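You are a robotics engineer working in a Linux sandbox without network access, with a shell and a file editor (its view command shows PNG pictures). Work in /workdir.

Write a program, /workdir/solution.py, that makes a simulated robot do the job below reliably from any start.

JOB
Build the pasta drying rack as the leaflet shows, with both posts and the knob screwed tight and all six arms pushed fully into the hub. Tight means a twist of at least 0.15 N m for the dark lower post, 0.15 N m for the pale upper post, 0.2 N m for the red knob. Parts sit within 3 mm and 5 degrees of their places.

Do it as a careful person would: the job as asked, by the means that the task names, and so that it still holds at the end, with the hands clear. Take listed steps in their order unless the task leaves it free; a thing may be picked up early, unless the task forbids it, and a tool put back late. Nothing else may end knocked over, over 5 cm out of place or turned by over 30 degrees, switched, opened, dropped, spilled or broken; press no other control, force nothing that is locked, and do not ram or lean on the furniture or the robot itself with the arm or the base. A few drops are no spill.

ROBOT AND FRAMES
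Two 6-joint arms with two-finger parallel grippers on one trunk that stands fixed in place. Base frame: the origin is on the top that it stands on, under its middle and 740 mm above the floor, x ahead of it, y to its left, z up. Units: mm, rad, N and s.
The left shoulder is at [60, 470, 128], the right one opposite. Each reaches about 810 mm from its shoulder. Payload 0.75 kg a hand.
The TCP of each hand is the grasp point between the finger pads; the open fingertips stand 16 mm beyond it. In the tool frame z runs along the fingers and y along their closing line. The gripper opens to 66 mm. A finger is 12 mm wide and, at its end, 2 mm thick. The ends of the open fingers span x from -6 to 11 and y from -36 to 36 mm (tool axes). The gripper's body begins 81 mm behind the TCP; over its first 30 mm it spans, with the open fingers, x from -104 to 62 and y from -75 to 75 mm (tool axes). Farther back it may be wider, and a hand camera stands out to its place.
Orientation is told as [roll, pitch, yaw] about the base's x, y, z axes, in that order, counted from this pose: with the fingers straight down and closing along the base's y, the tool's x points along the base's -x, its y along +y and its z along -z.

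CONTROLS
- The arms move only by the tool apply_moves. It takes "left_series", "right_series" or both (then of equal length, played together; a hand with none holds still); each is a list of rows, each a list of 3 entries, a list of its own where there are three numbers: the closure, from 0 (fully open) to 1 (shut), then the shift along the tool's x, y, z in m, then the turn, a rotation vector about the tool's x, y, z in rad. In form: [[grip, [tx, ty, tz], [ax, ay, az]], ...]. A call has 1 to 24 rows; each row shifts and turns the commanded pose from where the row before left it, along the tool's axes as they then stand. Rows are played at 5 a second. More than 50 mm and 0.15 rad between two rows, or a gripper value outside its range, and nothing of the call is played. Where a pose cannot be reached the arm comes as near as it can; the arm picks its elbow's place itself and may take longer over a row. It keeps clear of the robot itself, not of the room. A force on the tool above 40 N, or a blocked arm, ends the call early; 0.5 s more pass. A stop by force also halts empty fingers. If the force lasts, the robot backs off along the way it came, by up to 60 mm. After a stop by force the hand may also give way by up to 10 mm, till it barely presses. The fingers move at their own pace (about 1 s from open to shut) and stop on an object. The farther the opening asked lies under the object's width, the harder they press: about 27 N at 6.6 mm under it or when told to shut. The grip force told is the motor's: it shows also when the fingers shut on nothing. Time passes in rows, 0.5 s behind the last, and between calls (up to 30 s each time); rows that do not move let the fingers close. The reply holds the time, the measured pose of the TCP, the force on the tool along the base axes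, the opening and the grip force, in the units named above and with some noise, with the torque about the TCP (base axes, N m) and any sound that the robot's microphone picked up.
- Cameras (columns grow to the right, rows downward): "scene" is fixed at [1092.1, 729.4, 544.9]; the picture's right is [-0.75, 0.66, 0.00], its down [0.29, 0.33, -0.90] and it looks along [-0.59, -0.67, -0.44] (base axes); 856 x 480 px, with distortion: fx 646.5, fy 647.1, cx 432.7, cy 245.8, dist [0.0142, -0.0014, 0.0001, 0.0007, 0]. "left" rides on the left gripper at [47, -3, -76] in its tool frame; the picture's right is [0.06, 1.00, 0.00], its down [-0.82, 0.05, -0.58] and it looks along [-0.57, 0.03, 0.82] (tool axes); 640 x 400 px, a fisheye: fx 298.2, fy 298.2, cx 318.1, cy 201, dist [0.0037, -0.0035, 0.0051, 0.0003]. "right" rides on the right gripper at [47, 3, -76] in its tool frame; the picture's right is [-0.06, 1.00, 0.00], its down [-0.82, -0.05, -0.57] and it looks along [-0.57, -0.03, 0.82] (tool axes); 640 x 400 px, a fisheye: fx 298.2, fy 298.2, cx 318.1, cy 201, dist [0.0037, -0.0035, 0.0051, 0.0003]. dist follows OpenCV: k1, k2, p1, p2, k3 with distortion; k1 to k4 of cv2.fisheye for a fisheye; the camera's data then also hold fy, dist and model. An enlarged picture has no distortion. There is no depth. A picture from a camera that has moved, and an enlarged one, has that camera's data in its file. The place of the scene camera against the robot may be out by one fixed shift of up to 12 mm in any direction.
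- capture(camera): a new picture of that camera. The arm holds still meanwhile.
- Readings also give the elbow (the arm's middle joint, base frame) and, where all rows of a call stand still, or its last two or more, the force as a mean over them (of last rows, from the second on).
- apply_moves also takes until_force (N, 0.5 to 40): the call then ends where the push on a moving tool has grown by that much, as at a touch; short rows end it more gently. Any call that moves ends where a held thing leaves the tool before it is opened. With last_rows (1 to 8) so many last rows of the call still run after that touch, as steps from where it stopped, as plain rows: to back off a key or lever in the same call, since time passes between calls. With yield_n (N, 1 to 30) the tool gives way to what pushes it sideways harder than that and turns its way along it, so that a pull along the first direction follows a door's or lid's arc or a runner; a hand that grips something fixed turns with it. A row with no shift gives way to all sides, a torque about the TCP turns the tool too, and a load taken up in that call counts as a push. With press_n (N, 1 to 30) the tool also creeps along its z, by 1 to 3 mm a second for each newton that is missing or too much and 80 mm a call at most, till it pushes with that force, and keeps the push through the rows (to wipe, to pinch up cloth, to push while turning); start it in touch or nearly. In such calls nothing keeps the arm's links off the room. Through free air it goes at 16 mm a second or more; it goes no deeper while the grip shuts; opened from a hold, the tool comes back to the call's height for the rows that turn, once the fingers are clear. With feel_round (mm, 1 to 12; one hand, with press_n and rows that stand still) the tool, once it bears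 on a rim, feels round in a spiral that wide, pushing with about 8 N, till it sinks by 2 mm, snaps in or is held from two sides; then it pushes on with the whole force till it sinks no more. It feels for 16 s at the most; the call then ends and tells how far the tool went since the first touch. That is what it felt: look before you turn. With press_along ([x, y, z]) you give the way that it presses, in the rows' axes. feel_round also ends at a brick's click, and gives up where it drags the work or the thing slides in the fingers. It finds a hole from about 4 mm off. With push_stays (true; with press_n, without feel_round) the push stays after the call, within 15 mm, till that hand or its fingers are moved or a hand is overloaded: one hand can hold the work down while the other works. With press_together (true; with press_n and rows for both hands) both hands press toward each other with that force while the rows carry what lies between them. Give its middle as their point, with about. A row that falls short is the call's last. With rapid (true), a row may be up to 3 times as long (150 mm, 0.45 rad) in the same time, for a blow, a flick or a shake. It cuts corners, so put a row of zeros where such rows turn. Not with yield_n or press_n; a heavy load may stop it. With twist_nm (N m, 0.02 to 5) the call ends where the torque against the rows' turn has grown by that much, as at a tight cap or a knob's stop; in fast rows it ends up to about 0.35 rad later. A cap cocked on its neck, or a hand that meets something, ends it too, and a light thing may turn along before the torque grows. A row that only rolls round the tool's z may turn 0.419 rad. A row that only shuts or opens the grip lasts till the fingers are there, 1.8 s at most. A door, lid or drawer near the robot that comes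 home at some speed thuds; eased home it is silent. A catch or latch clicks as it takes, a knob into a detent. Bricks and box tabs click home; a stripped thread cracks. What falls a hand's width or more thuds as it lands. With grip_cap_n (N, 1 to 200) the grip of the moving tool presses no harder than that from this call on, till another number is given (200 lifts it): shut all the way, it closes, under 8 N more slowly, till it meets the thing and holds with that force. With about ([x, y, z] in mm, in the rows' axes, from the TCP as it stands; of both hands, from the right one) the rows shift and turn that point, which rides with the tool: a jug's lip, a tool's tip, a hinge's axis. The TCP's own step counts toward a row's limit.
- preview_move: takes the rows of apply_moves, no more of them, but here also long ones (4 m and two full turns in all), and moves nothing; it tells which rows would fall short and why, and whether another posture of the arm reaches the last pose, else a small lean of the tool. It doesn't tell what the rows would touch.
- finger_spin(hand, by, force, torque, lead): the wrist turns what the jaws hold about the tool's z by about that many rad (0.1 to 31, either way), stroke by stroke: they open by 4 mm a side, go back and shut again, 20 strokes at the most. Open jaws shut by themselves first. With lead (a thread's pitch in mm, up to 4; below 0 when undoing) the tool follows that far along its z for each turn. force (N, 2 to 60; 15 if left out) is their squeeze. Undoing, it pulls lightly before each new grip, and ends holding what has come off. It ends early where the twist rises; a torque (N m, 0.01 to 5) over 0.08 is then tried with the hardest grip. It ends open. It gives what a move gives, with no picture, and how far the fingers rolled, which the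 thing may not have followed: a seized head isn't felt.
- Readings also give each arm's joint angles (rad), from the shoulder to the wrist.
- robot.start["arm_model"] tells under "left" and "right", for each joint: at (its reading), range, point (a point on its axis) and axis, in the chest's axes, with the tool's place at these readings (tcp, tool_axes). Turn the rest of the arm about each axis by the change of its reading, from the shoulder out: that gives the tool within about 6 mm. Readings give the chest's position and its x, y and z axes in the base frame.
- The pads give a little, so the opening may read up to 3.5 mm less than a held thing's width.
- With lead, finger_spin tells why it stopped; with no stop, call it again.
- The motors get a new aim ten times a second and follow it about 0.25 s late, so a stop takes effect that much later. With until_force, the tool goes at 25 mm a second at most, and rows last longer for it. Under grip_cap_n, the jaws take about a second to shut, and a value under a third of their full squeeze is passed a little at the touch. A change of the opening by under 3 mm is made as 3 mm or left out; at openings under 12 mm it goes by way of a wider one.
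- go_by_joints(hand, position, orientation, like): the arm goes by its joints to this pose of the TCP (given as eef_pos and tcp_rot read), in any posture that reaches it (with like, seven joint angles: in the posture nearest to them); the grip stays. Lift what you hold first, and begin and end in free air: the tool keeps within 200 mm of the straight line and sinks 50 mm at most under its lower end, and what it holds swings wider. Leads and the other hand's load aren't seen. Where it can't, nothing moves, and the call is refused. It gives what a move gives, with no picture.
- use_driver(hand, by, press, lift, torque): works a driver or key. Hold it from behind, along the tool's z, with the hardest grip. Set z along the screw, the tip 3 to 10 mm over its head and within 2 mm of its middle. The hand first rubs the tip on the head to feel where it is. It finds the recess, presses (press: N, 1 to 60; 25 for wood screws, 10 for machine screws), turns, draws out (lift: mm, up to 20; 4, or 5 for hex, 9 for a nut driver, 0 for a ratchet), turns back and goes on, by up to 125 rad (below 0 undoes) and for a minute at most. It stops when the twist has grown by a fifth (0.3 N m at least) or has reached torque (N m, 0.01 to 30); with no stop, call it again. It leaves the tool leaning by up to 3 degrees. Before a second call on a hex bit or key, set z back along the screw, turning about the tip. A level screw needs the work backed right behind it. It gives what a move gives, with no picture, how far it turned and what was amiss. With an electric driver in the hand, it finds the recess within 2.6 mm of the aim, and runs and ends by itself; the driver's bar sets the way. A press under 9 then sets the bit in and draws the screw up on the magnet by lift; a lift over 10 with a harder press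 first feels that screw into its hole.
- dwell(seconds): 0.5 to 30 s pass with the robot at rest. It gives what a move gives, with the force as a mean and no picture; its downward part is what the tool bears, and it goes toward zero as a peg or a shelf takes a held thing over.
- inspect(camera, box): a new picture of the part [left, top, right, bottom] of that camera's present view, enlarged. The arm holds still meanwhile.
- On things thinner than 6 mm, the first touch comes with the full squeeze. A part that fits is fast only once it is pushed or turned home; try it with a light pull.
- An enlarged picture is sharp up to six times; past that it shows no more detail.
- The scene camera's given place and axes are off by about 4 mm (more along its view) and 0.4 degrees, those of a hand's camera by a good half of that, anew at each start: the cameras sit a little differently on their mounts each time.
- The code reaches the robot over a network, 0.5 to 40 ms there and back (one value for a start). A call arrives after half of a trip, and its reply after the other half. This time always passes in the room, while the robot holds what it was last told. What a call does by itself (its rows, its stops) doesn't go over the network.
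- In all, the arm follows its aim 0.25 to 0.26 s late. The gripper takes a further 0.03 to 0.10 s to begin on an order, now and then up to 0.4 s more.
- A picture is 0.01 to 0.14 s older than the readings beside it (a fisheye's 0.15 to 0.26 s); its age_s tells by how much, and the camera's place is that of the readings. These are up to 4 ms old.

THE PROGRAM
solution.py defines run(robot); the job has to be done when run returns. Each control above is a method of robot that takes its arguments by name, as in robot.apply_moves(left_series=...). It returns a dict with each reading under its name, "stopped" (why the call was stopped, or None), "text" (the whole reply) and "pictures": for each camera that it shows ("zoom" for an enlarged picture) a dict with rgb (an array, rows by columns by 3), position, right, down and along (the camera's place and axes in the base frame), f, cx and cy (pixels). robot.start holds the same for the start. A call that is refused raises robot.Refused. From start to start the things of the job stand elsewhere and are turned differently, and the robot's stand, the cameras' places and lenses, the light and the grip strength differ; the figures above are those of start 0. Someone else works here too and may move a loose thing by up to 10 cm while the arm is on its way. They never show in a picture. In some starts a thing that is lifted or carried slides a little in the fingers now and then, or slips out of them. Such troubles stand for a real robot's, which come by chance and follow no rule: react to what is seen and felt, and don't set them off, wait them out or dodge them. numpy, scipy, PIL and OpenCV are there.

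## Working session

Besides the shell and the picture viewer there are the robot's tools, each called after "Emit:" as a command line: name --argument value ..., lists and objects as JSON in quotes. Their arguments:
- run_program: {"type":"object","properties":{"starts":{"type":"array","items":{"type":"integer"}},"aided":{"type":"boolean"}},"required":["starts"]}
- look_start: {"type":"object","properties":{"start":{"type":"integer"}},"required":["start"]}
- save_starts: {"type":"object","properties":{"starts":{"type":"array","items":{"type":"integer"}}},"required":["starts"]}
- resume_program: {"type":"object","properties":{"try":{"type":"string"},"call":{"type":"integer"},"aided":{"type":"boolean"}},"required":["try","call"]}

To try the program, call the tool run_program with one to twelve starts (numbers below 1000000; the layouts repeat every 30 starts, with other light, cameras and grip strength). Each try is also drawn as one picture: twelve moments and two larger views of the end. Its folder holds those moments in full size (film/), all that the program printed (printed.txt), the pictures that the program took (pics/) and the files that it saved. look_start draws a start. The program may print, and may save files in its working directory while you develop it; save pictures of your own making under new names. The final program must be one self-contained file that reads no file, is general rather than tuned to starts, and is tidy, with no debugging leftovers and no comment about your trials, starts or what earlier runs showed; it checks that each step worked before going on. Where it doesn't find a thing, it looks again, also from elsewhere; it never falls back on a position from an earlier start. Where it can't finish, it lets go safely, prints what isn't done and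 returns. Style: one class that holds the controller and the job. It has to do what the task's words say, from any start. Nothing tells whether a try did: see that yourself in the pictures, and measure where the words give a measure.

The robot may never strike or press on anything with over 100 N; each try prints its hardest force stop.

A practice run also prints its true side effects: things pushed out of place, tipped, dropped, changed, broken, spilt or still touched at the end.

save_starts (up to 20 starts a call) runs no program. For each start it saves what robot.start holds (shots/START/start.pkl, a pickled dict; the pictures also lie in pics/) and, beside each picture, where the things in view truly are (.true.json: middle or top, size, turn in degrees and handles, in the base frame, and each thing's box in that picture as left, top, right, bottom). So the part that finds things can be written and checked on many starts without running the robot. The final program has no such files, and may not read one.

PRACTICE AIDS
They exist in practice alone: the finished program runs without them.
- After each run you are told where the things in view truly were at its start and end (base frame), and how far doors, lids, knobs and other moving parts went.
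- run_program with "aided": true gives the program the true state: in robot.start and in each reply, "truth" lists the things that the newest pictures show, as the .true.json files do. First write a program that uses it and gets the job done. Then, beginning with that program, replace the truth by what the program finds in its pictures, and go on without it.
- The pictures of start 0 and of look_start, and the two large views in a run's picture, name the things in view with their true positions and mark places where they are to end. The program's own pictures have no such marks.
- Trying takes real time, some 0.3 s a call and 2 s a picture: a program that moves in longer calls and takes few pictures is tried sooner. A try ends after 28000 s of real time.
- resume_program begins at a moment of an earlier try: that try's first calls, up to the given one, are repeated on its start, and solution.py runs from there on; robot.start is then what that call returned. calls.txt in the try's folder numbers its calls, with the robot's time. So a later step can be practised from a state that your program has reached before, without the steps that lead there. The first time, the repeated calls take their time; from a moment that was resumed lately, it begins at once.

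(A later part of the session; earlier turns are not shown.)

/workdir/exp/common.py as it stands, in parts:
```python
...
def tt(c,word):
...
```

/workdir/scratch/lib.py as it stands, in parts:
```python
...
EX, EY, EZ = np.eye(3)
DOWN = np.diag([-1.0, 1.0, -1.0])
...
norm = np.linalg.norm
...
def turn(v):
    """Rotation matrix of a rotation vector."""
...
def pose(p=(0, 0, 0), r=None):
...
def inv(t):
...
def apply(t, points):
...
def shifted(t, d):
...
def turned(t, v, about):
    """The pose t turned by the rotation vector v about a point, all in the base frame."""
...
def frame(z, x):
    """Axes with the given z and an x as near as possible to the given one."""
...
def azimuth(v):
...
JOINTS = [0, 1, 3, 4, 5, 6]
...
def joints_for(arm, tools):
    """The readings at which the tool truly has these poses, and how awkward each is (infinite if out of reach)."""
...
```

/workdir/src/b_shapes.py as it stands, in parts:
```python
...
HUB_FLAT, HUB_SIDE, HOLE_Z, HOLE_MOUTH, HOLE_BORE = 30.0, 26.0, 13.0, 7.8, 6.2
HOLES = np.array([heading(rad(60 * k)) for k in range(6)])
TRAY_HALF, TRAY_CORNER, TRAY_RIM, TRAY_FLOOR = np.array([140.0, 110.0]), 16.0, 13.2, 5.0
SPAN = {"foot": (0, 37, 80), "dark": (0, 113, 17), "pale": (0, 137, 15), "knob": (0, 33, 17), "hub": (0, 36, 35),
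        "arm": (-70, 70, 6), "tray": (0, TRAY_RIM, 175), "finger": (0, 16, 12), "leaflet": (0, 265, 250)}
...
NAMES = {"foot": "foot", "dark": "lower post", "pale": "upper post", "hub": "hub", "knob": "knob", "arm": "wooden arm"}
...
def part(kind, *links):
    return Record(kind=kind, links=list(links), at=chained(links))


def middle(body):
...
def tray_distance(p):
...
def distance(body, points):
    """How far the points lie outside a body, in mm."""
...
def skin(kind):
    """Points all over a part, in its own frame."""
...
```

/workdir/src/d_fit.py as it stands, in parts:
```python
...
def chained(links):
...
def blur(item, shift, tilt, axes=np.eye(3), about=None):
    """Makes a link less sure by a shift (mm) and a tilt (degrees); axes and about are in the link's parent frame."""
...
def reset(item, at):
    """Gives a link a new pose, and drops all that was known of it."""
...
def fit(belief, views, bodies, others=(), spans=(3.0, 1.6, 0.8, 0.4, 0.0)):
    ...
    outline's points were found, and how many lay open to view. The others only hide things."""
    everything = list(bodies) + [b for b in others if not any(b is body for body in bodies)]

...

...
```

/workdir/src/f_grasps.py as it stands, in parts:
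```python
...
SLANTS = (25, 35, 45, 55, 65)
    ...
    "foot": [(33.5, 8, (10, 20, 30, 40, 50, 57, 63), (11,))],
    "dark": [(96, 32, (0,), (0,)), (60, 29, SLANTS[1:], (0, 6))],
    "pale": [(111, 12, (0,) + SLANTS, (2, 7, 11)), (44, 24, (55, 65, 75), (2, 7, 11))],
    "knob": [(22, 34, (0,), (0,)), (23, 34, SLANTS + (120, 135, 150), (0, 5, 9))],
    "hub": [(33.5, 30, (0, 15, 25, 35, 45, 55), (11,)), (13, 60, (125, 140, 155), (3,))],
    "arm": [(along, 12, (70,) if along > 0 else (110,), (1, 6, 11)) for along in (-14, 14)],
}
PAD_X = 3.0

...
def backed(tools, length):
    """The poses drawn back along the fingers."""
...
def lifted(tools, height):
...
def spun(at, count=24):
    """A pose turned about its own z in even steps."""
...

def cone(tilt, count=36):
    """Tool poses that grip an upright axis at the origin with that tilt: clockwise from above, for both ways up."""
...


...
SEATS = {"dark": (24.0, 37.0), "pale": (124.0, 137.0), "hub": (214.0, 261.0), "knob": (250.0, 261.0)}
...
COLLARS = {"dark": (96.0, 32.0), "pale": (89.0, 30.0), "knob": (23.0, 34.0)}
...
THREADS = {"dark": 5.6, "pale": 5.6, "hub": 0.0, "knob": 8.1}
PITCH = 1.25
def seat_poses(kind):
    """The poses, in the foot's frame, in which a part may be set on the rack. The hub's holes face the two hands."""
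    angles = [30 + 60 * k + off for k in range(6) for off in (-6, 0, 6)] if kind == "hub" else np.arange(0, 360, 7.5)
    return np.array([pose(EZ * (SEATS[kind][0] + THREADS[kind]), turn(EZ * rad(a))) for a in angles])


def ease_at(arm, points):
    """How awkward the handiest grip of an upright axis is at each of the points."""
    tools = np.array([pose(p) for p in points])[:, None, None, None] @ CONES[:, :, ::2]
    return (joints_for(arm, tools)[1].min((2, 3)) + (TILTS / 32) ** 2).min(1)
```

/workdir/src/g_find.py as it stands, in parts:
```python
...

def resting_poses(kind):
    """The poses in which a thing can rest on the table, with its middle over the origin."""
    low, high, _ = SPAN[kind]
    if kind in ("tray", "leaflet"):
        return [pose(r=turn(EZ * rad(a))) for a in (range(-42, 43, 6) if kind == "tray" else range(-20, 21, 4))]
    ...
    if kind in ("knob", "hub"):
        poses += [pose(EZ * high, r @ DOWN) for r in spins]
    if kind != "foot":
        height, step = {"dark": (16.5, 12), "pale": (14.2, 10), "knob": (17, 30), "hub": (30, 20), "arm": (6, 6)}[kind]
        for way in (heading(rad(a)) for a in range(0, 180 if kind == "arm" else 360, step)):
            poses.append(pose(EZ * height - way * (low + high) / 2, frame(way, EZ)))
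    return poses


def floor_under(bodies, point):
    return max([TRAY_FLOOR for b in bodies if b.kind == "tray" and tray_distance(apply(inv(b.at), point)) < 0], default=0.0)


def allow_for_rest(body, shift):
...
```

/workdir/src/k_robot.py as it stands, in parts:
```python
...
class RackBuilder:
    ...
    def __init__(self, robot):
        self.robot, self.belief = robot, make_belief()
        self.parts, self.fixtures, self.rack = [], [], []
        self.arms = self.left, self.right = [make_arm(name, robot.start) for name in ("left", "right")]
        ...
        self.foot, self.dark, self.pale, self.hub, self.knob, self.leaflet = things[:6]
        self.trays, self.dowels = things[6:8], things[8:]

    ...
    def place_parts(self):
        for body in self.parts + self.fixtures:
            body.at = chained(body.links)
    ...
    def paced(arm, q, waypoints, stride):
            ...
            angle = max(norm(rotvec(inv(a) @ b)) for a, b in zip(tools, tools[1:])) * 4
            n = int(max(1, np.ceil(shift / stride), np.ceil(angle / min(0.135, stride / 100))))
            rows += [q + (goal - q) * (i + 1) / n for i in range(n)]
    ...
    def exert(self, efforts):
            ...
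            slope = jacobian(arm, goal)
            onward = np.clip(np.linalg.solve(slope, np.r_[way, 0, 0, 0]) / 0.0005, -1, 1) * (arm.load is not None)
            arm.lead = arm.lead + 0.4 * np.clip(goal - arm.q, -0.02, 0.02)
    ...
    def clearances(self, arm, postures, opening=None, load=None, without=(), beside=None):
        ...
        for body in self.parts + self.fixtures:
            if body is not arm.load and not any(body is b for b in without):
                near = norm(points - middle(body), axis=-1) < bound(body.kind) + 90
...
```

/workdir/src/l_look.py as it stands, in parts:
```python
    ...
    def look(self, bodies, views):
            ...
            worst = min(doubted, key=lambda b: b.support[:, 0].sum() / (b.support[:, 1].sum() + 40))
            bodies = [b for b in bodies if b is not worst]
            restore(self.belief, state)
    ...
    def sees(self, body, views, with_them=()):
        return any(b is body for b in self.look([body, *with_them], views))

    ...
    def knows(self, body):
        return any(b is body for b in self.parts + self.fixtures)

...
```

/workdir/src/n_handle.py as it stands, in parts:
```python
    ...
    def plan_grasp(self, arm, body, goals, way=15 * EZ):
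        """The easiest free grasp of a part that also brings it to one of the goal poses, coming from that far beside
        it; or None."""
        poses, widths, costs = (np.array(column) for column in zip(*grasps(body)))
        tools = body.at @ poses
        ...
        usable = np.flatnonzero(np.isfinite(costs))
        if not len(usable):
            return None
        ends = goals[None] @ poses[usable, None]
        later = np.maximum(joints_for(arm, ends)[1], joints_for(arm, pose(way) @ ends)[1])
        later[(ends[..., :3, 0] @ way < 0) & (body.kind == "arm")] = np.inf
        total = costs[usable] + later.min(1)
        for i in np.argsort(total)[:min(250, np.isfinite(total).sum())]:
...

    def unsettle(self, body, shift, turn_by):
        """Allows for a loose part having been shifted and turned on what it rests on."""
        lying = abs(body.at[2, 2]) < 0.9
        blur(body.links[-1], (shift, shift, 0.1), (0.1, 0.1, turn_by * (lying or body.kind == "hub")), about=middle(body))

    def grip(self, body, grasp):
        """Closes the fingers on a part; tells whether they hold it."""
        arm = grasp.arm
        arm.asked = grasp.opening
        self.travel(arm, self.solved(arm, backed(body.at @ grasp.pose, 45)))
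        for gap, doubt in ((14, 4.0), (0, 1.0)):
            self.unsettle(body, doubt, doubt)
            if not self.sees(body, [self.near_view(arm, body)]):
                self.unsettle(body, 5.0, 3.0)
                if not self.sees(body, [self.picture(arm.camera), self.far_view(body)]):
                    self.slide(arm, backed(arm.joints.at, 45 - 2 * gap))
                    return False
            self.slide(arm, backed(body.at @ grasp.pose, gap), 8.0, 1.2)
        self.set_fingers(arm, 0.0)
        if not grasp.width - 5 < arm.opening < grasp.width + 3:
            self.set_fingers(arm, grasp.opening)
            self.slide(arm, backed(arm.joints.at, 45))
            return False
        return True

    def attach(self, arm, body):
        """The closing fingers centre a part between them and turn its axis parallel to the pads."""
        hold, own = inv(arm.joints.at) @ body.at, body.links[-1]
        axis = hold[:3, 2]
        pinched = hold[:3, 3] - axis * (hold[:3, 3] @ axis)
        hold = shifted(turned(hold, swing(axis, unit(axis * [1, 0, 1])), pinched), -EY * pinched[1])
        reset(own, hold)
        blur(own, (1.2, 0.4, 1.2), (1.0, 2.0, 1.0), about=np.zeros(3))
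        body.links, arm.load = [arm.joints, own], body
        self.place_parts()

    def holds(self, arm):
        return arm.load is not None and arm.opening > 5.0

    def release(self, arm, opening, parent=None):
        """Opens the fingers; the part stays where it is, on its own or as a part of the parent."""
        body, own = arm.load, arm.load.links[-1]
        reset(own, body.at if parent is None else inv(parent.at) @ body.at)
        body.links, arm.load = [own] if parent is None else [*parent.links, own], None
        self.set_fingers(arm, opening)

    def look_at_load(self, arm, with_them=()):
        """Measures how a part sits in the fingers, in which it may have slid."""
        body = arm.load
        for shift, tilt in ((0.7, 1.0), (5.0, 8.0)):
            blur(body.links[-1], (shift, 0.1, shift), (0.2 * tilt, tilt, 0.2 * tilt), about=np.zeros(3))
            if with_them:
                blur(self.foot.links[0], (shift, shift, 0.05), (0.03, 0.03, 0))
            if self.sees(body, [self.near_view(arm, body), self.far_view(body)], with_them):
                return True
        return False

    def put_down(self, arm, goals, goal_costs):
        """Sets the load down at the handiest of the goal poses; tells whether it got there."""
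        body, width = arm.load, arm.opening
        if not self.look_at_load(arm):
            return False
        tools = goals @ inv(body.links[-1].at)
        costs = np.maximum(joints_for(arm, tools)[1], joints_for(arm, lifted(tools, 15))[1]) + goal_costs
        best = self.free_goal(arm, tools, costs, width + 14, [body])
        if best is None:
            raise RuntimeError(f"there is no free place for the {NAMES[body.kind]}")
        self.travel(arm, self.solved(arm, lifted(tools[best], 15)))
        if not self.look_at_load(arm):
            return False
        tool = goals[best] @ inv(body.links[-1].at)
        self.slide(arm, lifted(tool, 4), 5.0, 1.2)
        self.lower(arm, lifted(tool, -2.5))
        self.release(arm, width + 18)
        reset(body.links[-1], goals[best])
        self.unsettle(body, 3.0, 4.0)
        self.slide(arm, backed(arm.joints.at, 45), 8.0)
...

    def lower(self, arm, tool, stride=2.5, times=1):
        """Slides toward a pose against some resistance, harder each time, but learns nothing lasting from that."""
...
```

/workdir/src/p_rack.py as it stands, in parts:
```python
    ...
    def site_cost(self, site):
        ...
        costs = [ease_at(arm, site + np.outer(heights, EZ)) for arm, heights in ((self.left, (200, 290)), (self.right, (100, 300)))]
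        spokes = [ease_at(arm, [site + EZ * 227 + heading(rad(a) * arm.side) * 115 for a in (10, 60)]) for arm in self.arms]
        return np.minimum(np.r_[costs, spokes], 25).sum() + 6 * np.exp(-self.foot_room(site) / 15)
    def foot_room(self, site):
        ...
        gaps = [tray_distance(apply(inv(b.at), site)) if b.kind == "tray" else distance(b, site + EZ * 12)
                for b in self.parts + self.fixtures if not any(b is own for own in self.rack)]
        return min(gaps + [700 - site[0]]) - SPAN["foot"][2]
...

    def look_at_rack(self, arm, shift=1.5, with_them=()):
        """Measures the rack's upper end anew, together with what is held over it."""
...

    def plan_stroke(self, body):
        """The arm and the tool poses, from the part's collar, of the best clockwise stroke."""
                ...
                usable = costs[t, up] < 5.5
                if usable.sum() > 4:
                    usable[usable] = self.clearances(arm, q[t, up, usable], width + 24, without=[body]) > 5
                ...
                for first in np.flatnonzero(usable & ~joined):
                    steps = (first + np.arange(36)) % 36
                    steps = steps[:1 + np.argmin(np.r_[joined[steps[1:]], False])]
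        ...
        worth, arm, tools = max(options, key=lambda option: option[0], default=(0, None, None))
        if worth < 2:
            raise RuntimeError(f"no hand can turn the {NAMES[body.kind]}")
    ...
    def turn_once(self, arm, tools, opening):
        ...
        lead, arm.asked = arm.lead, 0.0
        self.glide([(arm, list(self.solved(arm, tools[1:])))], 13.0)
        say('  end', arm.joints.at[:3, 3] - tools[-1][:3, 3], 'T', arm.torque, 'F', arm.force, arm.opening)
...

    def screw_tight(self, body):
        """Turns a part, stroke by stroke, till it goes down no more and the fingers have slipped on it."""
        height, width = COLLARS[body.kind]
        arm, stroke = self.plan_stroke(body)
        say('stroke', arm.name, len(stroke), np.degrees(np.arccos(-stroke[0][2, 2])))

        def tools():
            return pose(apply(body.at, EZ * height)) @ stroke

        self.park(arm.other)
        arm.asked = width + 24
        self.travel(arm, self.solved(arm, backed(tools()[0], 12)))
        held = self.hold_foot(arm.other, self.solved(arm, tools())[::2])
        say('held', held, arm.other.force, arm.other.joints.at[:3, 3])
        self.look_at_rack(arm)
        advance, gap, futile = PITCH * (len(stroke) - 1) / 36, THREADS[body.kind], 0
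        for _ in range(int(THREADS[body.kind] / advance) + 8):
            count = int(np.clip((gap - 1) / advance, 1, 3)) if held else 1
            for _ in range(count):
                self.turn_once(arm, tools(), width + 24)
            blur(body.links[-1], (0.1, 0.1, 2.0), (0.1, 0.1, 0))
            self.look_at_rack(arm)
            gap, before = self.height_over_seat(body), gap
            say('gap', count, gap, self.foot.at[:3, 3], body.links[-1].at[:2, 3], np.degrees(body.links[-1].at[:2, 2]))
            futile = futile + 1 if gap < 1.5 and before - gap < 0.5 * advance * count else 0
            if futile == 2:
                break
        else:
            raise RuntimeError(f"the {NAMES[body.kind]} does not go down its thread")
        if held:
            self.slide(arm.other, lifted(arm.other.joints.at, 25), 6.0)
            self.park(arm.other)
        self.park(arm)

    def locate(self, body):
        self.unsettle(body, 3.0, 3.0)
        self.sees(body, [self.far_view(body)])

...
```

```bash
cd /workdir; cp -r src scratch/src_ctx5
python3 - <<'E'
import re
def sub(f,a,b,n=1):
    s=open(f).read(); assert a in s,(f,a); open(f,'w').write(s.replace(a,b) if n==0 else s.replace(a,b,n))
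sub('src/b_shapes.py','''    return Record(kind=kind, links=list(links), at=chained(links))''','''    """A body at the end of a chain of links. Its tag makes it equal to itself alone."""
    return Record(tag=object(), kind=kind, links=list(links), at=chained(links))''')
sub('src/d_fit.py','[b for b in others if not any(b is body for body in bodies)]','[b for b in others if b not in bodies]')
sub('src/k_robot.py','not any(body is b for b in without)','body not in without')
sub('src/k_robot.py','min(0.135, stride / 100)','min(0.144, stride / 100)')
sub('src/k_robot.py',', -1, 1) * (arm.load is not None)',', -1, 1)')
sub('src/k_robot.py','self.parts, self.fixtures, self.rack = [], [], []','self.parts, self.fixtures, self.spokes, self.rise = [], [], {}, 0.0')
sub('src/k_robot.py','self.trays, self.dowels = things[6:8], things[8:]','self.trays, self.dowels, self.rack = things[6:8], things[8:], [self.foot]')
sub('src/l_look.py','any(b is body for b in self.look([body, *with_them], views))','body in self.look([body, *with_them], views)')
sub('src/l_look.py','any(b is body for b in self.parts + self.fixtures)','body in self.parts + self.fixtures')
sub('src/l_look.py','bodies = [b for b in bodies if b is not worst]','bodies.remove(worst)')
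sub('src/f_grasps.py','def cone(tilt, count=36)','def cone(tilt, count=STEPS)')
sub('src/f_grasps.py','PAD_X = 3.0','PAD_X, STEPS = 3.0, 48')
sub('src/f_grasps.py','CONES[:, :, ::2]','CONES[:, :, ::3]')
sub('src/f_grasps.py','(60, 29, SLANTS[1:], (0, 6))','(60, 29, SLANTS[1:] + (80, 100, 120), (0, 6, 10))')
sub('src/f_grasps.py','(55, 65, 75), (2, 7, 11)','(55, 65, 75, 90, 105, 120), (2, 7, 11)')
sub('src/f_grasps.py','SLANTS + (120, 135, 150)','SLANTS + (80, 100, 120, 135, 150)')
sub('src/f_grasps.py','(1, 6, 11)) for along','(1, 6, 11, 13.5)) for along')
sub('src/f_grasps.py','''angles = [30 + 60 * k + off for k in range(6) for off in (-6, 0, 6)]''','''angles = [40 + 60 * k + off for k in range(6) for off in (-12, 0, 12)]''')
sub('src/g_find.py','''        height, step = {"dark": (16.5, 12), "pale": (14.2, 10), "knob": (17, 30), "hub": (30, 20), "arm": (6, 6)}[kind]
        for way in (heading(rad(a)) for a in range(0, 180 if kind == "arm" else 360, step)):
            poses.append(pose(EZ * height - way * (low + high) / 2, frame(way, EZ)))
''','''        step = {"dark": 12, "pale": 10, "knob": 30, "hub": 20, "arm": 6}[kind]
        poses += [lying(kind, rad(a)) for a in range(0, 180 if kind == "arm" else 360, step)]
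''')
sub('src/g_find.py','''def resting_poses(kind):
    """The poses in which a thing can rest on the table, with its middle over the origin."""
    low, high, _ = SPAN[kind]
''','''def lying(kind, angle):
    """The pose of a part on its side, with its middle over the origin and its top that way."""
    height, way = {"dark": 16.5, "pale": 14.2, "knob": 17, "hub": 30, "arm": 6}[kind], heading(angle)
    return pose(EZ * height - way * sum(SPAN[kind][:2]) / 2, frame(way, EZ))


def resting_poses(kind):
    """The poses in which a thing can rest on the table, with its middle over the origin."""
''')
sub('src/g_find.py','pose(EZ * high, r @ DOWN)','pose(EZ * SPAN[kind][1], r @ DOWN)')
sub('src/g_find.py','''    return max([TRAY_FLOOR for b in bodies if b.kind == "tray" and tray_distance(apply(inv(b.at), point)) < 0], default=0.0)''',
'''    return max([TRAY_FLOOR for b in bodies if b.kind == "tray" and tray_distance(apply(inv(b.at), point)) < 0]
               + [SEATS["dark"][0] for b in bodies if b.kind == "foot" and norm((b.at[:3, 3] - point)[:2]) < 72], default=0.0)''')

s=open('src/n_handle.py').read()
head=s[:s.index('    def unsettle')]
head=head.replace('''        later[(ends[..., :3, 0] @ way < 0) & (body.kind == "arm")] = np.inf
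''','''        later[ends[..., :3, 0] @ (way * [1, 1, 0]) < 0] = np.inf
''').replace('''        it; or None."""
''','''        it, with the hand's camera looking along that way; or None."""
''')
att=s[s.index('    def attach'):s.index('    def holds')]
low=s[s.index('    def lower'):]
open('src/n_handle.py','w').write(head+'''    def unsettle(self, body, shift, turn_by):
        """Allows for a loose part having been shifted and turned on what it rests on."""
        on_side = abs(body.at[2, 2]) < 0.9
        rock, tilt = (0.25 * shift, 0.25 * turn_by) if on_side else (0.1, 0.1)
        blur(body.links[-1], (shift, shift, rock), (tilt, tilt, turn_by * (on_side or body.kind == "hub")), about=middle(body))

    def locate(self, body):
        """Measures a loose part anew. If it is not where it was, all cameras seek it."""
        if self.knows(body):
            self.unsettle(body, 3.0, 3.0)
            view = self.far_view(body)
            if self.find(body, [view]) if body is self.knob else self.sees(body, [view]):
                return
        for arm in self.arms:
            self.park(arm)
        far = self.far_views()
        if self.find(body, far):
            return
        side = np.sign(body.at[1, 3])
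        for arm in sorted((arm for arm in self.arms if not arm.load), key=lambda arm: -arm.side * side):
            for q in self.lookouts(arm):
                if self.clearances(arm, [q], arm.asked)[0] > 20 and self.route(arm, q):
                    self.travel(arm, q)
                    if self.find(body, [self.picture(arm.camera)], far):
                        self.park(arm)
                        return
            self.park(arm)
        raise RuntimeError(f"the {NAMES[body.kind]} is not to be found")

    def grip(self, body, grasp):
        """Closes the fingers on a part; tells whether they hold it."""
        arm = grasp.arm
        arm.asked = grasp.opening
        self.travel(arm, self.solved(arm, backed(body.at @ grasp.pose, 45)))
        for gap, doubt in ((14, 4.0), (0, 1.0)):
            before = middle(body)
            self.unsettle(body, doubt, doubt)
            if not self.sees(body, [self.near_view(arm, body)]):
                self.unsettle(body, 5.0, 3.0)
                if not self.sees(body, [self.picture(arm.camera), self.far_view(body)]):
                    self.forget(body)
                    return False
            way = joints_for(arm, np.array([backed(body.at @ grasp.pose, length) for length in (0, 14)]))
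            if norm(middle(body) - before) > 14 or not np.isfinite(way[1]).all():
                return False
            self.slide(arm, backed(body.at @ grasp.pose, gap), 8.0, 1.2)
        self.set_fingers(arm, 0.0)
        if not grasp.width - 5 < arm.opening < grasp.width + 3:
            self.set_fingers(arm, grasp.opening)
            self.slide(arm, backed(arm.joints.at, 40))
            return False
        return True

'''+att+'''    def holds(self, arm):
        return arm.load is not None and arm.opening > 5.0

    def release(self, arm, opening, parent=None):
        """Opens the fingers; the part stays where it is, on its own or as a part of the parent."""
        body, own = arm.load, arm.load.links[-1]
        reset(own, body.at if parent is None else inv(parent.at) @ body.at)
        body.links, arm.load = [own] if parent is None else [*parent.links, own], None
        self.set_fingers(arm, opening)

    def look_at_load(self, arm, rack=()):
        """Measures how a part sits in the fingers, in which it may have slid, and the rack under it. Tells whether
        they were seen."""
        body = arm.load
        for shift, tilt in ((0.7, 1.0), (5.0, 8.0), (8.0, 16.0)):
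            blur(body.links[-1], (shift, 0.1, shift), (0.2 * tilt, tilt, 0.2 * tilt), about=np.zeros(3))
            if rack:
                blur(self.foot.links[0], (shift, shift, 0.05), (0.03, 0.03, 0))
            views = [self.near_view(arm, body), self.far_view(body)]
            if not self.holds(arm):
                raise RuntimeError(f"the {NAMES[body.kind]} slipped out of the fingers")
            seen = self.look([body, *rack], views)
            if body in seen and len(seen) > bool(rack):
                return True
        return False

    def take(self, body, grasp):
        """Grips and lifts a part; tells whether the fingers got it."""
        arm = grasp.arm
        if not self.grip(body, grasp):
            self.park(arm)
            return False
        self.attach(arm, body)
        self.slide(arm, lifted(arm.joints.at, 25), 5.0)
        self.look_at_load(arm)
        return True

    def best_grasp(self, body, goals, way, arms):
        plans = [plan for plan in (self.plan_grasp(arm, body, goals, way) for arm in arms) if plan]
        return min(plans, key=lambda plan: plan.cost, default=None)

    def free_rests(self, body, arms):
        """Poses in which a part would lie clear of everything and handy for one of the arms, the best first."""
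        others, rests = [b for b in self.parts + self.fixtures if b is not body], []
        for arm in arms:
            for place in np.mgrid[250:560:25, -475:476:25, 0:1].reshape(3, -1).T:
                toward = (arm.shoulder - place)[:2]
                for angle in rad((-50, 0, 50)) if 260 < norm(toward) < 560 else ():
                    at = lying(body.kind, azimuth(toward) + angle + (body.kind == "arm") * np.pi / 2)
                    rests.append((shifted(at, place + EZ * floor_under(others, place)), abs(norm(toward) - 420) / 8 + 8 * abs(angle)))
        poses, costs = (np.array(column) for column in zip(*rests))
        points = skin(body.kind) @ poses[:, :3, :3].swapaxes(1, 2) + poses[:, None, :3, 3]
        points[..., 2] = points[..., 2].min(1, keepdims=True) + 12
        room = np.min([distance(b, points).min(1) for b in others], axis=0)
        order = [i for i in np.argsort(costs - np.minimum(room, 45)) if room[i] > 11]
        return poses[order]

    def handy_rests(self, body, goals, way, arms):
        """Some free poses on the table from which a part can be brought to one of the goal poses."""
        rests, tried = [], []
        for at in self.free_rests(body, arms):
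            if len(rests) < 5 and len(tried) < 14 and all(norm(at[:3, 3] - old[:3, 3]) > 50 for old in tried):
                tried.append(at)
                body.at = at
                rests += [at] * (self.best_grasp(body, goals, way, arms) is not None)
        self.place_parts()
        return rests

    def fetch(self, body, goals, way=15 * EZ, arms=None):
        """Picks a part up so that it can be brought to one of the goal poses, and returns the arm that holds it.
        A part that lies awkwardly is first laid down in a better way."""
        arms = arms or self.arms
        for _ in range(6):
            self.locate(body)
            grasp = self.best_grasp(body, goals, way, arms)
            say('grasp', body.kind, grasp and (grasp.arm.name, round(grasp.cost, 1), grasp.width, grasp.opening, round(np.degrees(np.arccos(-grasp.pose[2, 2]))), inv(grasp.pose)[:3, 3], (body.at @ grasp.pose)[2, :3]))
            if grasp and self.take(body, grasp):
                return grasp.arm
            if not grasp:
                rests = self.rolled(body, self.handy_rests(body, goals, way, arms))
                grasp = self.best_grasp(body, rests, 15 * EZ, [arm for arm in self.arms if not arm.load])
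                say('regrasp', len(rests), grasp and (grasp.arm.name, round(grasp.cost, 1), grasp.width, round(np.degrees(np.arccos(-grasp.pose[2, 2])))))
                if not grasp:
                    self.forget(body)
                elif self.take(body, grasp):
                    self.put_down(grasp.arm, rests)
        raise RuntimeError(f"the {NAMES[body.kind]} cannot be picked up")

    @staticmethod
    def rolled(body, rests):
        return np.array([spun(at, 6 if body.kind == "hub" else 24) for at in rests]).reshape(-1, 4, 4)

    def put_down(self, arm, goals):
        """Lays the load down at the handiest of the goal poses."""
        body, width = arm.load, arm.opening
        tools = goals @ inv(body.links[-1].at)
        costs = np.maximum(joints_for(arm, tools)[1], joints_for(arm, lifted(tools, 15))[1])
        best = self.free_goal(arm, tools, costs + 2 * np.abs(tools[:, 2, 1]), width + 14, [body], 150)
        if best is None:
            raise RuntimeError(f"there is no free place for the {NAMES[body.kind]}")
        self.travel(arm, self.solved(arm, lifted(tools[best], 15)))
        self.look_at_load(arm)
        tool = goals[best] @ inv(body.links[-1].at)
        self.slide(arm, lifted(tool, 4), 5.0, 1.2)
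        self.lower(arm, lifted(tool, -2.0))
        self.release(arm, width + 16)
        reset(body.links[-1], goals[best])
        allow_for_rest(body, 5.0)
        self.slide(arm, backed(arm.joints.at, 20), 8.0)
        self.park(arm)

'''+low)
sub('src/n_handle.py','''        if not len(usable):
            return None''','''        if not len(usable) or not len(goals):
            return None''')

sub('src/p_rack.py','if not any(b is own for own in self.rack)]','if b not in self.rack]')
sub('src/p_rack.py','heading(rad(a) * arm.side) * 115 for a in (10, 60)]) for arm in self.arms]','heading(rad(a)) * 130 * arm.side for a in (50, 110)]) for arm in self.arms]')
s=open('src/p_rack.py').read()
a=s.index('    def look_at_rack'); b=s.index('    def plan_stroke'); c=s.index('    def screw_tight')
mid=s[b:c].replace('np.arange(36)) % 36','np.arange(STEPS)) % STEPS').replace('usable.sum() > 4','usable.sum() > 5').replace('worth < 2','worth < 2.5').replace('tools[1:])))], 13.0)','tools[1:])))], 15.0)')
open('src/p_rack.py','w').write(s[:a]+'''    def look_at_rack(self, arm, body):
        """Measures the rack's upper end anew, with the part that is on top."""
        stack = self.rack[-3:]
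        for doubt in (1.5, 11.0):
            blur(self.foot.links[0], (doubt, doubt, 0.05), (0.03, 0.03, 0))
            top = apply(body.at, [0, 0, SPAN[body.kind][1]])
            window = top + np.array([[x, y, z] for x in (-22, 22) for y in (-22, 22) for z in (-60, 35)])
            if body in self.look(stack, [self.picture(arm.camera, window), self.picture(self.scene, window)]):
                return
        raise RuntimeError(f"the {NAMES[body.kind]} is not seen on the rack")

    def height_over_seat(self, body):
        return (inv(self.foot.at) @ body.at)[2, 3] - SEATS[body.kind][0] - self.rise

    def sits_on_stud(self, body, axes=np.eye(3)):
        """Looks whether a part that is out of the hand rests on the rack's stud, and if so counts it to the rack."""
        self.forget(body)
        own = body.links[-1]
        reset(own, pose(EZ * (SEATS[body.kind][0] + self.rise + THREADS[body.kind]), axes))
        blur(own, (0.3, 0.3, 1.5), (0.5, 0.5, 8 * (body is self.hub)))
        blur(self.foot.links[0], (1.0, 1.0, 0.05), (0.03, 0.03, 0))
        body.links = [*self.foot.links, own]
        self.remember(body)
        views = [self.near_view(arm, body) for arm in self.arms if norm((arm.joints.at - body.at)[:3, 3]) < 200]
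        seen = self.sees(body, views + [self.far_view(body)], self.rack[-2:])
        say('sits', seen, self.height_over_seat(body), own.at[:2, 3], np.degrees(own.at[:2, 2]))
        if seen and self.height_over_seat(body) < THREADS[body.kind] + 3:
            self.rack.append(body)
        else:
            self.forget(body)
        return body in self.rack

    def set_on_stud(self, arm):
        """Lowers the load onto the rack's stud and lets go of it there."""
        body, name = arm.load, NAMES[arm.load.kind]
        seat, tip = np.array(SEATS[body.kind]) + self.rise
        rest, hold = seat + THREADS[body.kind], body.links[-1]
        goals = self.foot.at @ seat_poses(body.kind)
        tools = goals @ inv(hold.at)
        costs = np.maximum(joints_for(arm, tools)[1], joints_for(arm, lifted(tools, tip + 16 - rest))[1])
        best = self.free_goal(arm, tools, costs, arm.opening + 14, [body])
        if best is None:
            self.put_down(arm, self.rolled(body, self.free_rests(body, [arm])[:60:3]))
            raise RuntimeError(f"the {name} cannot be brought to its place as it is held")
        axes = (inv(self.foot.at) @ goals[best])[:3, :3]

        def tool_at(height):
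            return self.foot.at @ pose(EZ * height, axes) @ inv(hold.at)

        def look():
            if not self.look_at_load(arm, self.rack):
                raise RuntimeError(f"the {name} is not seen over its stud")

        self.travel(arm, self.solved(arm, tool_at(tip + 16)))
        for _ in range(5):
            for height in (tip + 5, tip + 3):
                look()
                self.slide(arm, tool_at(height), 5.0, 0.7, hold.at[:3, 3])
            say('hover', (inv(self.foot.at) @ body.at)[:3, 3], np.degrees(body.at[:2, 2]))
            self.lower(arm, tool_at(rest - 3))
            look()
            say('down', (inv(self.foot.at) @ body.at)[:3, 3], np.degrees(body.at[:2, 2]), arm.force)
            if self.height_over_seat(body) < rest - seat + min(2.5, (tip - rest) / 2):
                break
            self.slide(arm, lifted(arm.joints.at, tip + 8 - seat - self.height_over_seat(body)), 4.0)
        else:
            raise RuntimeError(f"the {name} does not go onto its stud")
        self.release(arm, arm.opening + 20)
        self.slide(arm, backed(arm.joints.at, 25), 8.0)
        if not self.sits_on_stud(body, axes):
            raise RuntimeError(f"the {name} did not stay on its stud")

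    def mount(self, body):
        """Gets a part onto the rack from wherever it is."""
        self.locate(self.foot)
        if self.knows(body) or not self.sits_on_stud(body):
            holder = next((arm for arm in self.arms if arm.load is body), None)
            if holder:
                self.look_at_load(holder)
            self.set_on_stud(holder or self.fetch(body, self.foot.at @ seat_poses(body.kind)))

'''+mid+'''    def screw_tight(self, body):
        """Turns a part, stroke by stroke, till it goes down no more and the fingers have slipped on it."""
        height, width = COLLARS[body.kind]
        self.locate(self.foot)
        arm, stroke = self.plan_stroke(body)
        say('stroke', arm.name, len(stroke), np.degrees(np.arccos(-stroke[0][2, 2])))

        def tools():
            return pose(apply(body.at, EZ * height)) @ stroke

        self.park(arm.other)
        arm.asked = width + 24
        self.travel(arm, self.solved(arm, backed(tools()[0], 12)))
        self.look_at_rack(arm, body)
        held = self.hold_foot(arm.other, self.solved(arm, tools())[::2])
        say('held', held, arm.other.force, arm.other.joints.at[:3, 3])
        self.look_at_rack(arm, body)
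        advance, gap, futile = PITCH * (len(stroke) - 1) / STEPS, self.height_over_seat(body), 0
        for _ in range(int(THREADS[body.kind] / advance) + 10):
            count = int(np.clip((gap - 0.5) / advance, 2, 3)) if held else 1
            for _ in range(count):
                self.turn_once(arm, tools(), width + 24)
            blur(body.links[-1], (0.1, 0.1, 2.0), (0.1, 0.1, 0))
            self.look_at_rack(arm, body)
            gap, before = self.height_over_seat(body), gap
            say('gap', count, gap, self.foot.at[:3, 3], body.links[-1].at[:2, 3], np.degrees(body.links[-1].at[:2, 2]))
            futile = futile + count if gap < 1.5 and before - gap < 0.4 * advance * count else 0
            if futile >= 2:
                break
        else:
            raise RuntimeError(f"the {NAMES[body.kind]} does not go down its thread")
        self.rise += gap
        if held:
            self.slide(arm.other, lifted(arm.other.joints.at, 25), 6.0)
            self.park(arm.other)
        self.park(arm)
''')
E
cat > src/q_spokes.py <<'E'

    # ------------------------------------------------------------ the wooden arms

    def hole_way(self, hole):
        return self.hub.at[:3, :3] @ HOLES[hole]

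    def spoke_poses(self, hole, depth):
        """The poses of a wooden arm with either end so deep in a hole."""
        centre = HOLES[hole] * (HUB_FLAT + 70 - depth) + EZ * HOLE_Z
        return self.hub.at @ np.vstack([spun(pose(centre, frame(HOLES[hole] * way, EZ)), 48) for way in (1, -1)])

    def tip_in_hole(self, dowel, hole):
        """A wooden arm's inner end against the mouth of a hole: to the side, upward and inward."""
        ends = apply(inv(self.hub.at) @ dowel.at, [70 * EZ, -70 * EZ]) - HOLES[hole] * HUB_FLAT - EZ * HOLE_Z
        return ends[np.argmin(ends @ HOLES[hole])] @ np.column_stack([np.cross(EZ, HOLES[hole]), EZ, -HOLES[hole]])

    def outer_end(self, hole):
        dowel = self.spokes[hole]
        return apply(dowel.at, 70 * EZ * np.sign(dowel.at[:3, 2] @ self.hole_way(hole)))

    def look_at_hub(self, arms, holes=(), shift=1.5):
        """Measures the hub, the wooden arms that are held at it and those in the holes; tells whether all were seen."""
        loads, spokes = [arm.load for arm in arms if arm.load], [self.spokes[hole] for hole in holes]
        for doubt in (shift, 4 * shift + 4):
            blur(self.foot.links[0], (doubt, doubt, 0.2), (0.1, 0.1, 0))
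            blur(self.hub.links[-1], 0.02, (0, 0, doubt))
            for load in loads:
                blur(load.links[-1], (doubt, 0.1, 0.4 * doubt), (0.2, doubt, 0.3), about=np.zeros(3))
            for hole, spoke in zip(holes, spokes):
                blur(spoke.links[-1], (0.1, 0.1, 2 * doubt), (doubt, doubt, 0), frame(HOLES[hole], EZ),
                     HOLES[hole] * HUB_FLAT + EZ * HOLE_Z)
            window = middle(self.hub) + np.array([[x, y, z] for x in (-45, 45) for y in (-45, 45) for z in (-25, 25)])
            views = [self.picture(arm.camera, np.vstack([window, apply(arm.joints.at, [0, 0, 10])])) for arm in arms]
            wide = np.vstack([window] + [apply(b.at, skin("arm")) for b in loads + spokes])
            seen = self.look([self.pale, self.hub, self.knob] + loads + spokes, views + [self.picture(self.scene, wide)])
            if all(b in seen for b in [self.hub] + loads + spokes):
                return True
        return False

    def present(self, arm, hole):
        """Brings the end of the held wooden arm into the mouth of a hole; returns the tool's pose there."""
        dowel, hold, way = arm.load, arm.load.links[-1], self.hole_way(hole)
        tools = self.spoke_poses(hole, 0) @ inv(hold.at)
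        costs = np.max([joints_for(arm, pose(way * out) @ tools)[1] for out in (-20, 25)], axis=0)
        costs[tools[:, :3, 0] @ way < 0] = np.inf
        best = self.free_goal(arm, pose(-way * 20) @ tools, costs, 30, [dowel])
        if best is None:
            raise RuntimeError("a wooden arm cannot be brought to its hole as it is held")

        def tool_at(depth):
            return self.spoke_poses(hole, depth)[best] @ inv(hold.at)

        tip = apply(hold.at, -70 * EZ * np.sign(hold.at[0, 2]))
        self.travel(arm, self.solved(arm, tool_at(-20)), 12.0)
        for _ in range(4):
            for depth in (-6, -3):
                if not self.look_at_hub([arm]):
                    raise RuntimeError("the hub or the wooden arm before it is not seen")
                self.slide(arm, tool_at(depth), 6.0, 1.0, tip)
            self.lower(arm, tool_at(6), 3.0)
            seen = self.look_at_hub([arm])
            say('mouth', arm.name, seen, self.tip_in_hole(dowel, hole))
            if seen and self.tip_in_hole(dowel, hole)[2] > 3:
                return tool_at(6)
            self.slide(arm, tool_at(-8), 4.0)
        raise RuntimeError("a wooden arm does not go into its hole")

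    def press_inward(self, tools, way, forces, watch=None):
        """The left hand pushes against the way and the right one along it, with one force after the other. A hand that
        is driven back pushes harder, so the rack stays where it is."""
        leads, farthest = [arm.lead for arm in self.arms], np.full(2, -np.inf)
        for force in forces:
            gone = np.array([-arm.side * way @ arm.joints.at[:3, 3] for arm in self.arms])
            farthest = np.maximum(farthest, gone)
            extra = np.clip(0.6 * (farthest - gone - 1), 0, 5) * (force >= max(forces[:forces.index(force) + 1]))
            if self.exert([(arm, tool, -arm.side * way * (force + more)) for arm, tool, more in zip(self.arms, tools, extra)]):
                break
            if watch:
                watch(force)
        for arm, lead in zip(self.arms, leads):
            arm.lead = lead
        self.glide([(arm, [arm.q]) for arm in self.arms])

    def leave_in_hole(self, arm, hole):
        self.spokes[hole] = arm.load
        self.rack.append(arm.load)
        self.release(arm, 34, self.hub)

    def tools_along(self, hole, reach, contact):
        """Tool poses, leaning away from the hub and rolled in steps, with a point of the hand on a hole's axis."""
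        axes = turn(EY * rad(20)) @ DOWN @ turn(EZ * np.pi)
        on_axis = self.hub.at @ pose(HOLES[hole] * reach + EZ * HOLE_Z, frame(EZ, HOLES[hole]))
        return np.array([on_axis @ pose(r=turn(EX * rad(roll)) @ axes) @ pose(-np.array(contact)) for roll in range(-60, 61, 10)])

    def push_home(self, holes, forces, watch=None):
        """Presses two opposite wooden arms into the hub, with the sides of the shut fingers on their ends."""
        ways, choices = [self.hole_way(hole) for hole in holes], []

        def tool_at(index, end):
            on_axis = self.tools_along(holes[index], 0, PUSHER)[choices[index]]
            return shifted(on_axis, end - apply(on_axis, PUSHER))

        for index, (arm, hole) in enumerate(zip(self.arms, holes)):
            costs = np.max([joints_for(arm, self.tools_along(hole, reach, PUSHER))[1] for reach in (135, 185)], axis=0)
            choices.append(np.argmin(costs + 0.03 * (np.arange(13) - 6) ** 2))
            self.travel(arm, self.solved(arm, tool_at(index, self.outer_end(hole) + ways[index] * 22)), 10.0)
        self.look_at_hub(self.arms, holes)
        for index, (arm, hole) in enumerate(zip(self.arms, holes)):
            arm.asked = 0.0
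            self.slide(arm, tool_at(index, self.outer_end(hole) + ways[index] * 2), 6.0, 1.5, PUSHER)
        tools = [self.tools_along(hole, 150, PUSHER)[choice] for hole, choice in zip(holes, choices)]
        self.press_inward(tools, self.hole_way(holes[0]), forces, watch)
        for arm, way in zip(self.arms, ways):
            self.slide(arm, shifted(arm.joints.at, way * 14), 6.0)
            self.set_fingers(arm, 34)
        return self.look_at_hub(self.arms, holes, 2.5)

    def turn_rack(self, holes, angle):
        """Turns the rack clockwise, the way that tightens it, by two opposite wooden arms between open fingers."""
        turns = np.array([turned(np.eye(4), -EZ * a, self.hub.at[:3, 3]) for a in np.arange(0, angle + rad(5), rad(3))])
        arcs = []
        for arm, hole in zip(self.arms, holes):
            tools = turns @ self.tools_along(hole, 115, (PAD_X, 0, -3))[:, None]
            q, costs = joints_for(arm, tools)
            best = np.argmin(costs.max(1) + 0.06 * (np.arange(13) - 6) ** 2)
            arcs.append((arm, list(self.solved(arm, tools[best]))))
            arm.asked = 30
            self.travel(arm, self.solved(arm, backed(tools[best, 0], 32)), 10.0)
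            self.slide(arm, tools[best, 0], 8.0, 2.5)
        stopped = self.glide(arcs, 12.0)
        own = self.hub.links[-1]
        own.at = own.at @ pose(r=turn(-EZ * angle))
        self.place_parts()
        for arm in self.arms:
            self.slide(arm, backed(arm.joints.at, 35), 8.0)
        return not stopped and self.look_at_hub(self.arms, holes, 4.0)
E
cat >> src/f_grasps.py <<'E'


# The spot on the side of the shut fingers that pushes on a wooden arm's end.
PUSHER = np.array([-5.2, 0.0, 1.0])
E
cat > src/r_job.py <<'E'

    # ------------------------------------------------------------ the job

    def withdraw(self):
        """After a mishap: notes what has slipped out of the hands, and takes them out of the way."""
        for arm in self.arms:
            self.call("dwell", seconds=0.5)
            if arm.load and not self.holds(arm):
                body = arm.load
                self.release(arm, 30)
                self.forget(body)
            elif not arm.load and arm.asked < 1 and arm.opening > 5:
                self.set_fingers(arm, arm.opening + 20)
        for arm in self.arms:
            self.park(arm)

    def persist(self, step, *arguments):
        """Does a step, and begins it anew after a mishap."""
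        for tries_left in range(4, -1, -1):
            try:
                return step(*arguments)
            except RuntimeError as trouble:
                say('TROUBLE', step.__name__, trouble, traceback.format_exc()[-900:] if tries_left == 4 else '')
                if not tries_left:
                    raise
                self.withdraw()

    def build_stand(self):
        self.survey()
        self.persist(self.place_foot)
        for body in (self.dark, self.pale, self.hub, self.knob):
            self.persist(self.mount, body)
            if body is self.hub:
                self.rise += self.height_over_seat(body)
                self.withdraw()
            else:
                self.persist(self.screw_tight, body)
            say('DONE', body.kind, self.rise, tt(self, body.kind))
            checkpoint(self, body.kind)
E
cat > scratch/p1.py <<'E'
import sys,time; sys.path.insert(0,'tools'); import dv; dv.load(globals()); exec(open('tools/draw.py').read()); exec(open('tools/fake.py').read())
say=lambda *a:None
def go(n):
    c,T=fake(n); c.rack=[c.foot]; out=[]; t0=time.time()
    s=c.robot.start; gaps=[]
    for a in c.arms:
        q0=np.array(s[a.name+'_joint angles'])[JOINTS]*a.sign
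        gaps.append(c.clearances(a,[q0+(c.home(a)-q0)*k/10 for k in range(11)],66).min())
    ch=[(g,x) for g,x in c.best_sites() if g>1.5]; p=next((p for p in (c.plan_drag(x) for _,x in ch[:8]+ch[8::6]) if p),None)
    if p: c.foot.links[0].at[:3,3]=p[1]; c.place_parts()
    out.append('%d park%s site%s%s'%(n,np.round(gaps).astype(int),c.foot.at[:2,3].round().astype(int),'*' if p else ''))
    for b in (c.dark,c.pale,c.hub,c.knob):
        G=c.foot.at@seat_poses(b.kind); g=c.best_grasp(b,G,15*EZ,c.arms); w=''
        if not g:
            R=c.rolled(b,c.handy_rests(b,G,15*EZ,c.arms)); g=c.best_grasp(b,R,15*EZ,c.arms); w='R%d'%(len(R)//24)
        out.append('%s%s:%s'%(b.kind[0],w,g and '%s%.1f/%d'%(g.arm.name[0],g.cost,round(np.degrees(np.arccos(-g.pose[2,2]))))))
        b.links[0].at=c.foot.at@pose(EZ*SEATS[b.kind][0],turn(EZ*rad(40))); c.place_parts(); c.rack.append(b)
        if b is not c.hub:
            try: a,st=c.plan_stroke(b); out[-1]+=' s%d'%len(st)
            except RuntimeError: out[-1]+=' sX'
    for a,h in ((c.left,1),(c.right,4)):
        for d in sorted([d for d in c.dowels if d.at[1,3]*a.side>0],key=lambda d:d.at[0,3]):
            r=[]
            for half in (0,1):
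                P=c.spoke_poses(h,15).reshape(2,48,4,4)[half if d.at[1,2]>0 else 1-half]
                g=c.plan_grasp(a,d,P,c.hole_way(h)*40); r.append('%.0f'%g.cost if g else '-')
            out.append('/'.join(r)); c.forget(d)
    print(' '.join(out),'%.0fs'%(time.time()-t0),flush=True)
for n in map(int,sys.argv[1:]): go(n)
E
cat tools/dv.py tools/build.py; (python3 scratch/p1.py 0 1 2 3 4 5 6 7 8 9 > scratch/o1.txt 2>&1 &  python3 scratch/p1.py 10 11 12 13 14 15 16 17 18 19 > scratch/o2.txt 2>&1; wait); cat scratch/o1.txt scratch/o2.txt
```

```text
# dev helpers: load library + logs
import sys,os,glob,pickle,json
ROOT='/workdir'
def source(upto='z'):
    return '\n'.join(open(f).read() for f in sorted(glob.glob(ROOT+'/src/*.py')) if os.path.basename(f)[0]<=upto)
def load(g,upto='y'):
    open(ROOT+'/scratch/lib.py','w').write(source(upto)); exec(compile(source(upto),ROOT+'/scratch/lib.py','exec'),g)
    g['np'].set_printoptions(precision=2,suppress=True,linewidth=200)
# usage: build.py exp.py [upto]  -> solution.py = library + dev hooks + experiment
import sys; sys.path.insert(0,'/workdir/tools'); import dv
src=dv.source(sys.argv[2] if len(sys.argv)>2 else 'y')
out=src+'\n'+open('/workdir/tools/draw.py').read()+'\n'+open('/workdir/tools/hooks.py').read()+'\n'+open('/workdir/exp/common.py').read()+'\n'+open(sys.argv[1]).read()
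compile(out,'s','exec'); open('/workdir/solution.py','w').write(out)
0 park[144 166] site[430   0]* d:r1.0/35 s18 p:r1.1/45 s45 h:r1.4/45 k:l1.3/45 s17 -/- -/- -/- 3/2 4/3 7/4 4s
1 park[110 113] site[430   0]* d:r1.0/35 s19 p:r1.1/45 s45 h:r1.3/45 k:l1.4/45 s17 0/1 1/2 2/3 1/1 2/1 3/2 4s
2 park[166 166] site[410  40]* d:r1.0/35 s17 p:l0.8/35 s28 h:r1.6/45 k:l1.2/35 s18 1/1 1/1 1/2 1/0 2/0 3/1 4s
3 park[129  65] site[430   0]* d:r1.0/35 s19 p:r1.1/45 s45 h:r1.4/45 k:l1.8/45 s17 1/1 1/1 2/3 -/- -/- -/- 4s
4 park[126 166] site[450   0]* d:r1.0/35 s17 p:l1.1/45 s45 h:r1.5/45 k:l1.4/45 s16 0/1 0/2 1/3 1/1 2/1 3/2 4s
5 park[138 166] site[430  40]* d:r1.0/35 s17 p:r1.3/45 s45 h:r1.8/45 k:l1.6/45 s14 3/4 3/5 3/5 1/1 2/1 3/2 4s
6 park[116  20] site[430 -20]* d:r1.2/35 s19 p:r1.0/35 s45 h:r1.4/45 k:l1.5/45 s15 2/3 2/4 3/6 1/0 2/0 3/0 4s
7 park[157 132] site[390 -20]* d:r2.0/35 s18 p:l1.0/35 s18 h:r1.4/45 k:l1.2/45 s18 3/3 3/4 3/4 1/1 1/0 2/1 4s
8 park[166 166] site[410   0]* d:r0.9/35 s19 p:l0.9/35 s45 h:r1.4/45 k:l1.1/45 s17 1/1 1/1 1/2 1/0 2/0 3/0 4s
9 park[166 166] site[390   0]* d:r1.0/35 s22 p:l0.8/35 s18 h:r1.2/45 k:l1.1/45 s18 0/1 1/2 2/4 1/1 2/1 3/2 5s
10 park[166 166] site[410   0]* d:r1.0/35 s19 p:l0.9/35 s26 h:r1.5/45 k:l1.2/45 s17 1/1 1/2 2/2 1/0 2/0 3/0 5s
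11 park[166 166] site[430  40]* d:r1.0/35 s19 p:l0.8/35 s45 h:r1.8/45 k:l1.3/35 s17 2/2 2/3 3/4 1/0 1/1 2/1 5s
12 park[166  45] site[410   0]* d:r1.0/35 s19 p:l0.9/35 s45 h:r1.4/45 k:l1.2/45 s17 -/- -/- -/- 2/1 3/2 -/3 4s
13 park[166 166] site[390  40]* d:r1.0/35 s17 p:l0.7/35 s18 h:r1.5/45 k:r1.4/45 s13 -/- -/- -/- -/- -/- -/- 4s
14 park[154 166] site[450   0]* d:r1.0/35 s16 p:r1.1/45 s45 h:r1.5/45 k:l1.5/45 s16 1/2 1/3 2/5 -/- -/- -/- 3s
15 park[155 123] site[396 -67] d:r0.6/0 s46 p:r0.5/25 s24 h:r0.9/35 k:l1.8/55 s19 -/- -/- -/- -/- -/- -/- 4s
16 park[166 100] site[430  20]* d:r1.0/35 s21 p:l0.9/35 s19 h:r1.6/45 k:l1.1/45 s17 1/1 1/2 3/3 -/- -/- -/- 3s
17 park[166 166] site[430   0]* d:r1.0/35 s16 p:r1.1/45 s45 h:r1.4/45 k:l1.2/45 s17 0/1 1/1 2/2 2/1 4/2 -/3 4s
18 park[166 143] site[390  20]* d:r0.9/35 s46 p:l0.7/35 s16 h:r1.2/45 k:l1.0/35 s18 -/- -/- -/- 2/2 2/2 2/2 4s
19 park[157 166] site[430   0]* d:r1.0/35 s18 p:l1.1/45 s45 h:r1.4/45 k:l1.2/45 s17 -/- -/- -/- 2/1 3/1 5/2 4s
```

```bash
cd /workdir; cat > scratch/p2.py <<'E'
import sys,time; sys.path.insert(0,'tools'); import dv; dv.load(globals()); exec(open('tools/draw.py').read()); exec(open('tools/fake.py').read())
for n in (0,3,13):
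    c,T=fake(n)
    print(n,[(b.kind,b.at[:3,3].round().tolist(),round(np.degrees(azimuth(b.at[:3,2 if abs(b.at[2,2])<.5 else 0])))) for b in c.parts+c.fixtures if b.kind in('pale','tray','arm')])
E
python3 scratch/p2.py; grep -n "def truth_bodies" -A22 tools/draw.py
```

```text
0 [('arm', [521.0, 338.0, 23.0], 90), ('arm', [556.0, -254.0, 23.0], 98), ('arm', [571.0, 338.0, 23.0], 90), ('arm', [605.0, -247.0, 23.0], 98), ('arm', [621.0, 338.0, 23.0], 90), ('arm', [655.0, -240.0, 23.0], 98), ('tray', [524.0, 338.0, 0.0], 0), ('tray', [559.0, -253.0, 0.0], 8)]
3 [('arm', [519.0, 400.0, 23.0], 91), ('arm', [509.0, -278.0, 23.0], 83), ('arm', [569.0, 401.0, 23.0], 91), ('arm', [559.0, -284.0, 23.0], 83), ('arm', [619.0, 403.0, 23.0], 91), ('arm', [608.0, -290.0, 23.0], 83), ('tray', [522.0, 400.0, 0.0], 1), ('tray', [513.0, -278.0, 0.0], -7)]
13 [('arm', [512.0, 359.0, 23.0], 91), ('arm', [544.0, -244.0, 23.0], 97), ('arm', [562.0, 360.0, 23.0], 91), ('arm', [594.0, -239.0, 23.0], 97), ('arm', [612.0, 360.0, 23.0], 91), ('arm', [644.0, -233.0, 23.0], 97), ('pale', [433.0, 446.0, 5.0], 72), ('tray', [516.0, 359.0, 0.0], 1), ('tray', [548.0, -244.0, 0.0], 7)]
10:def truth_bodies(T):
11-    out=[]
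12-    for t in T:
13-        c=np.array(t['centre'],float); n=t['name']; y=rad(t['yaw']); k={'marble foot':'foot','six-sided hub':'hub','wooden arm':'arm','dark lower post':'dark','pale upper post':'pale','red knob':'knob','blue parts tray':'tray'}.get(n)
14-        if k is None: continue
15-        if k=='arm': c[2]=23; out.append(part(k,link(pose(c,frame(heading(y),EZ)))))
16-        elif k=='tray': out.append(part(k,link(pose([c[0],c[1],0],turn(EZ*(y-np.pi/2))))))
17-        elif t['tilt']<3: out.append(part(k,link(pose([c[0],c[1],t['foot_top_z'][0]],turn(EZ*y)))))
18-    return out
19-def alltruth(s):
20-    th={}
21-    for c in ['scene','left','right']:
22-        for t in json.load(open(f'/workdir/shots/{s}/pics/000_{c}.true.json'))['things']: th[(t['name'],tuple(t['centre']))]=t
23-    return list(th.values())
24-import json,pickle
```

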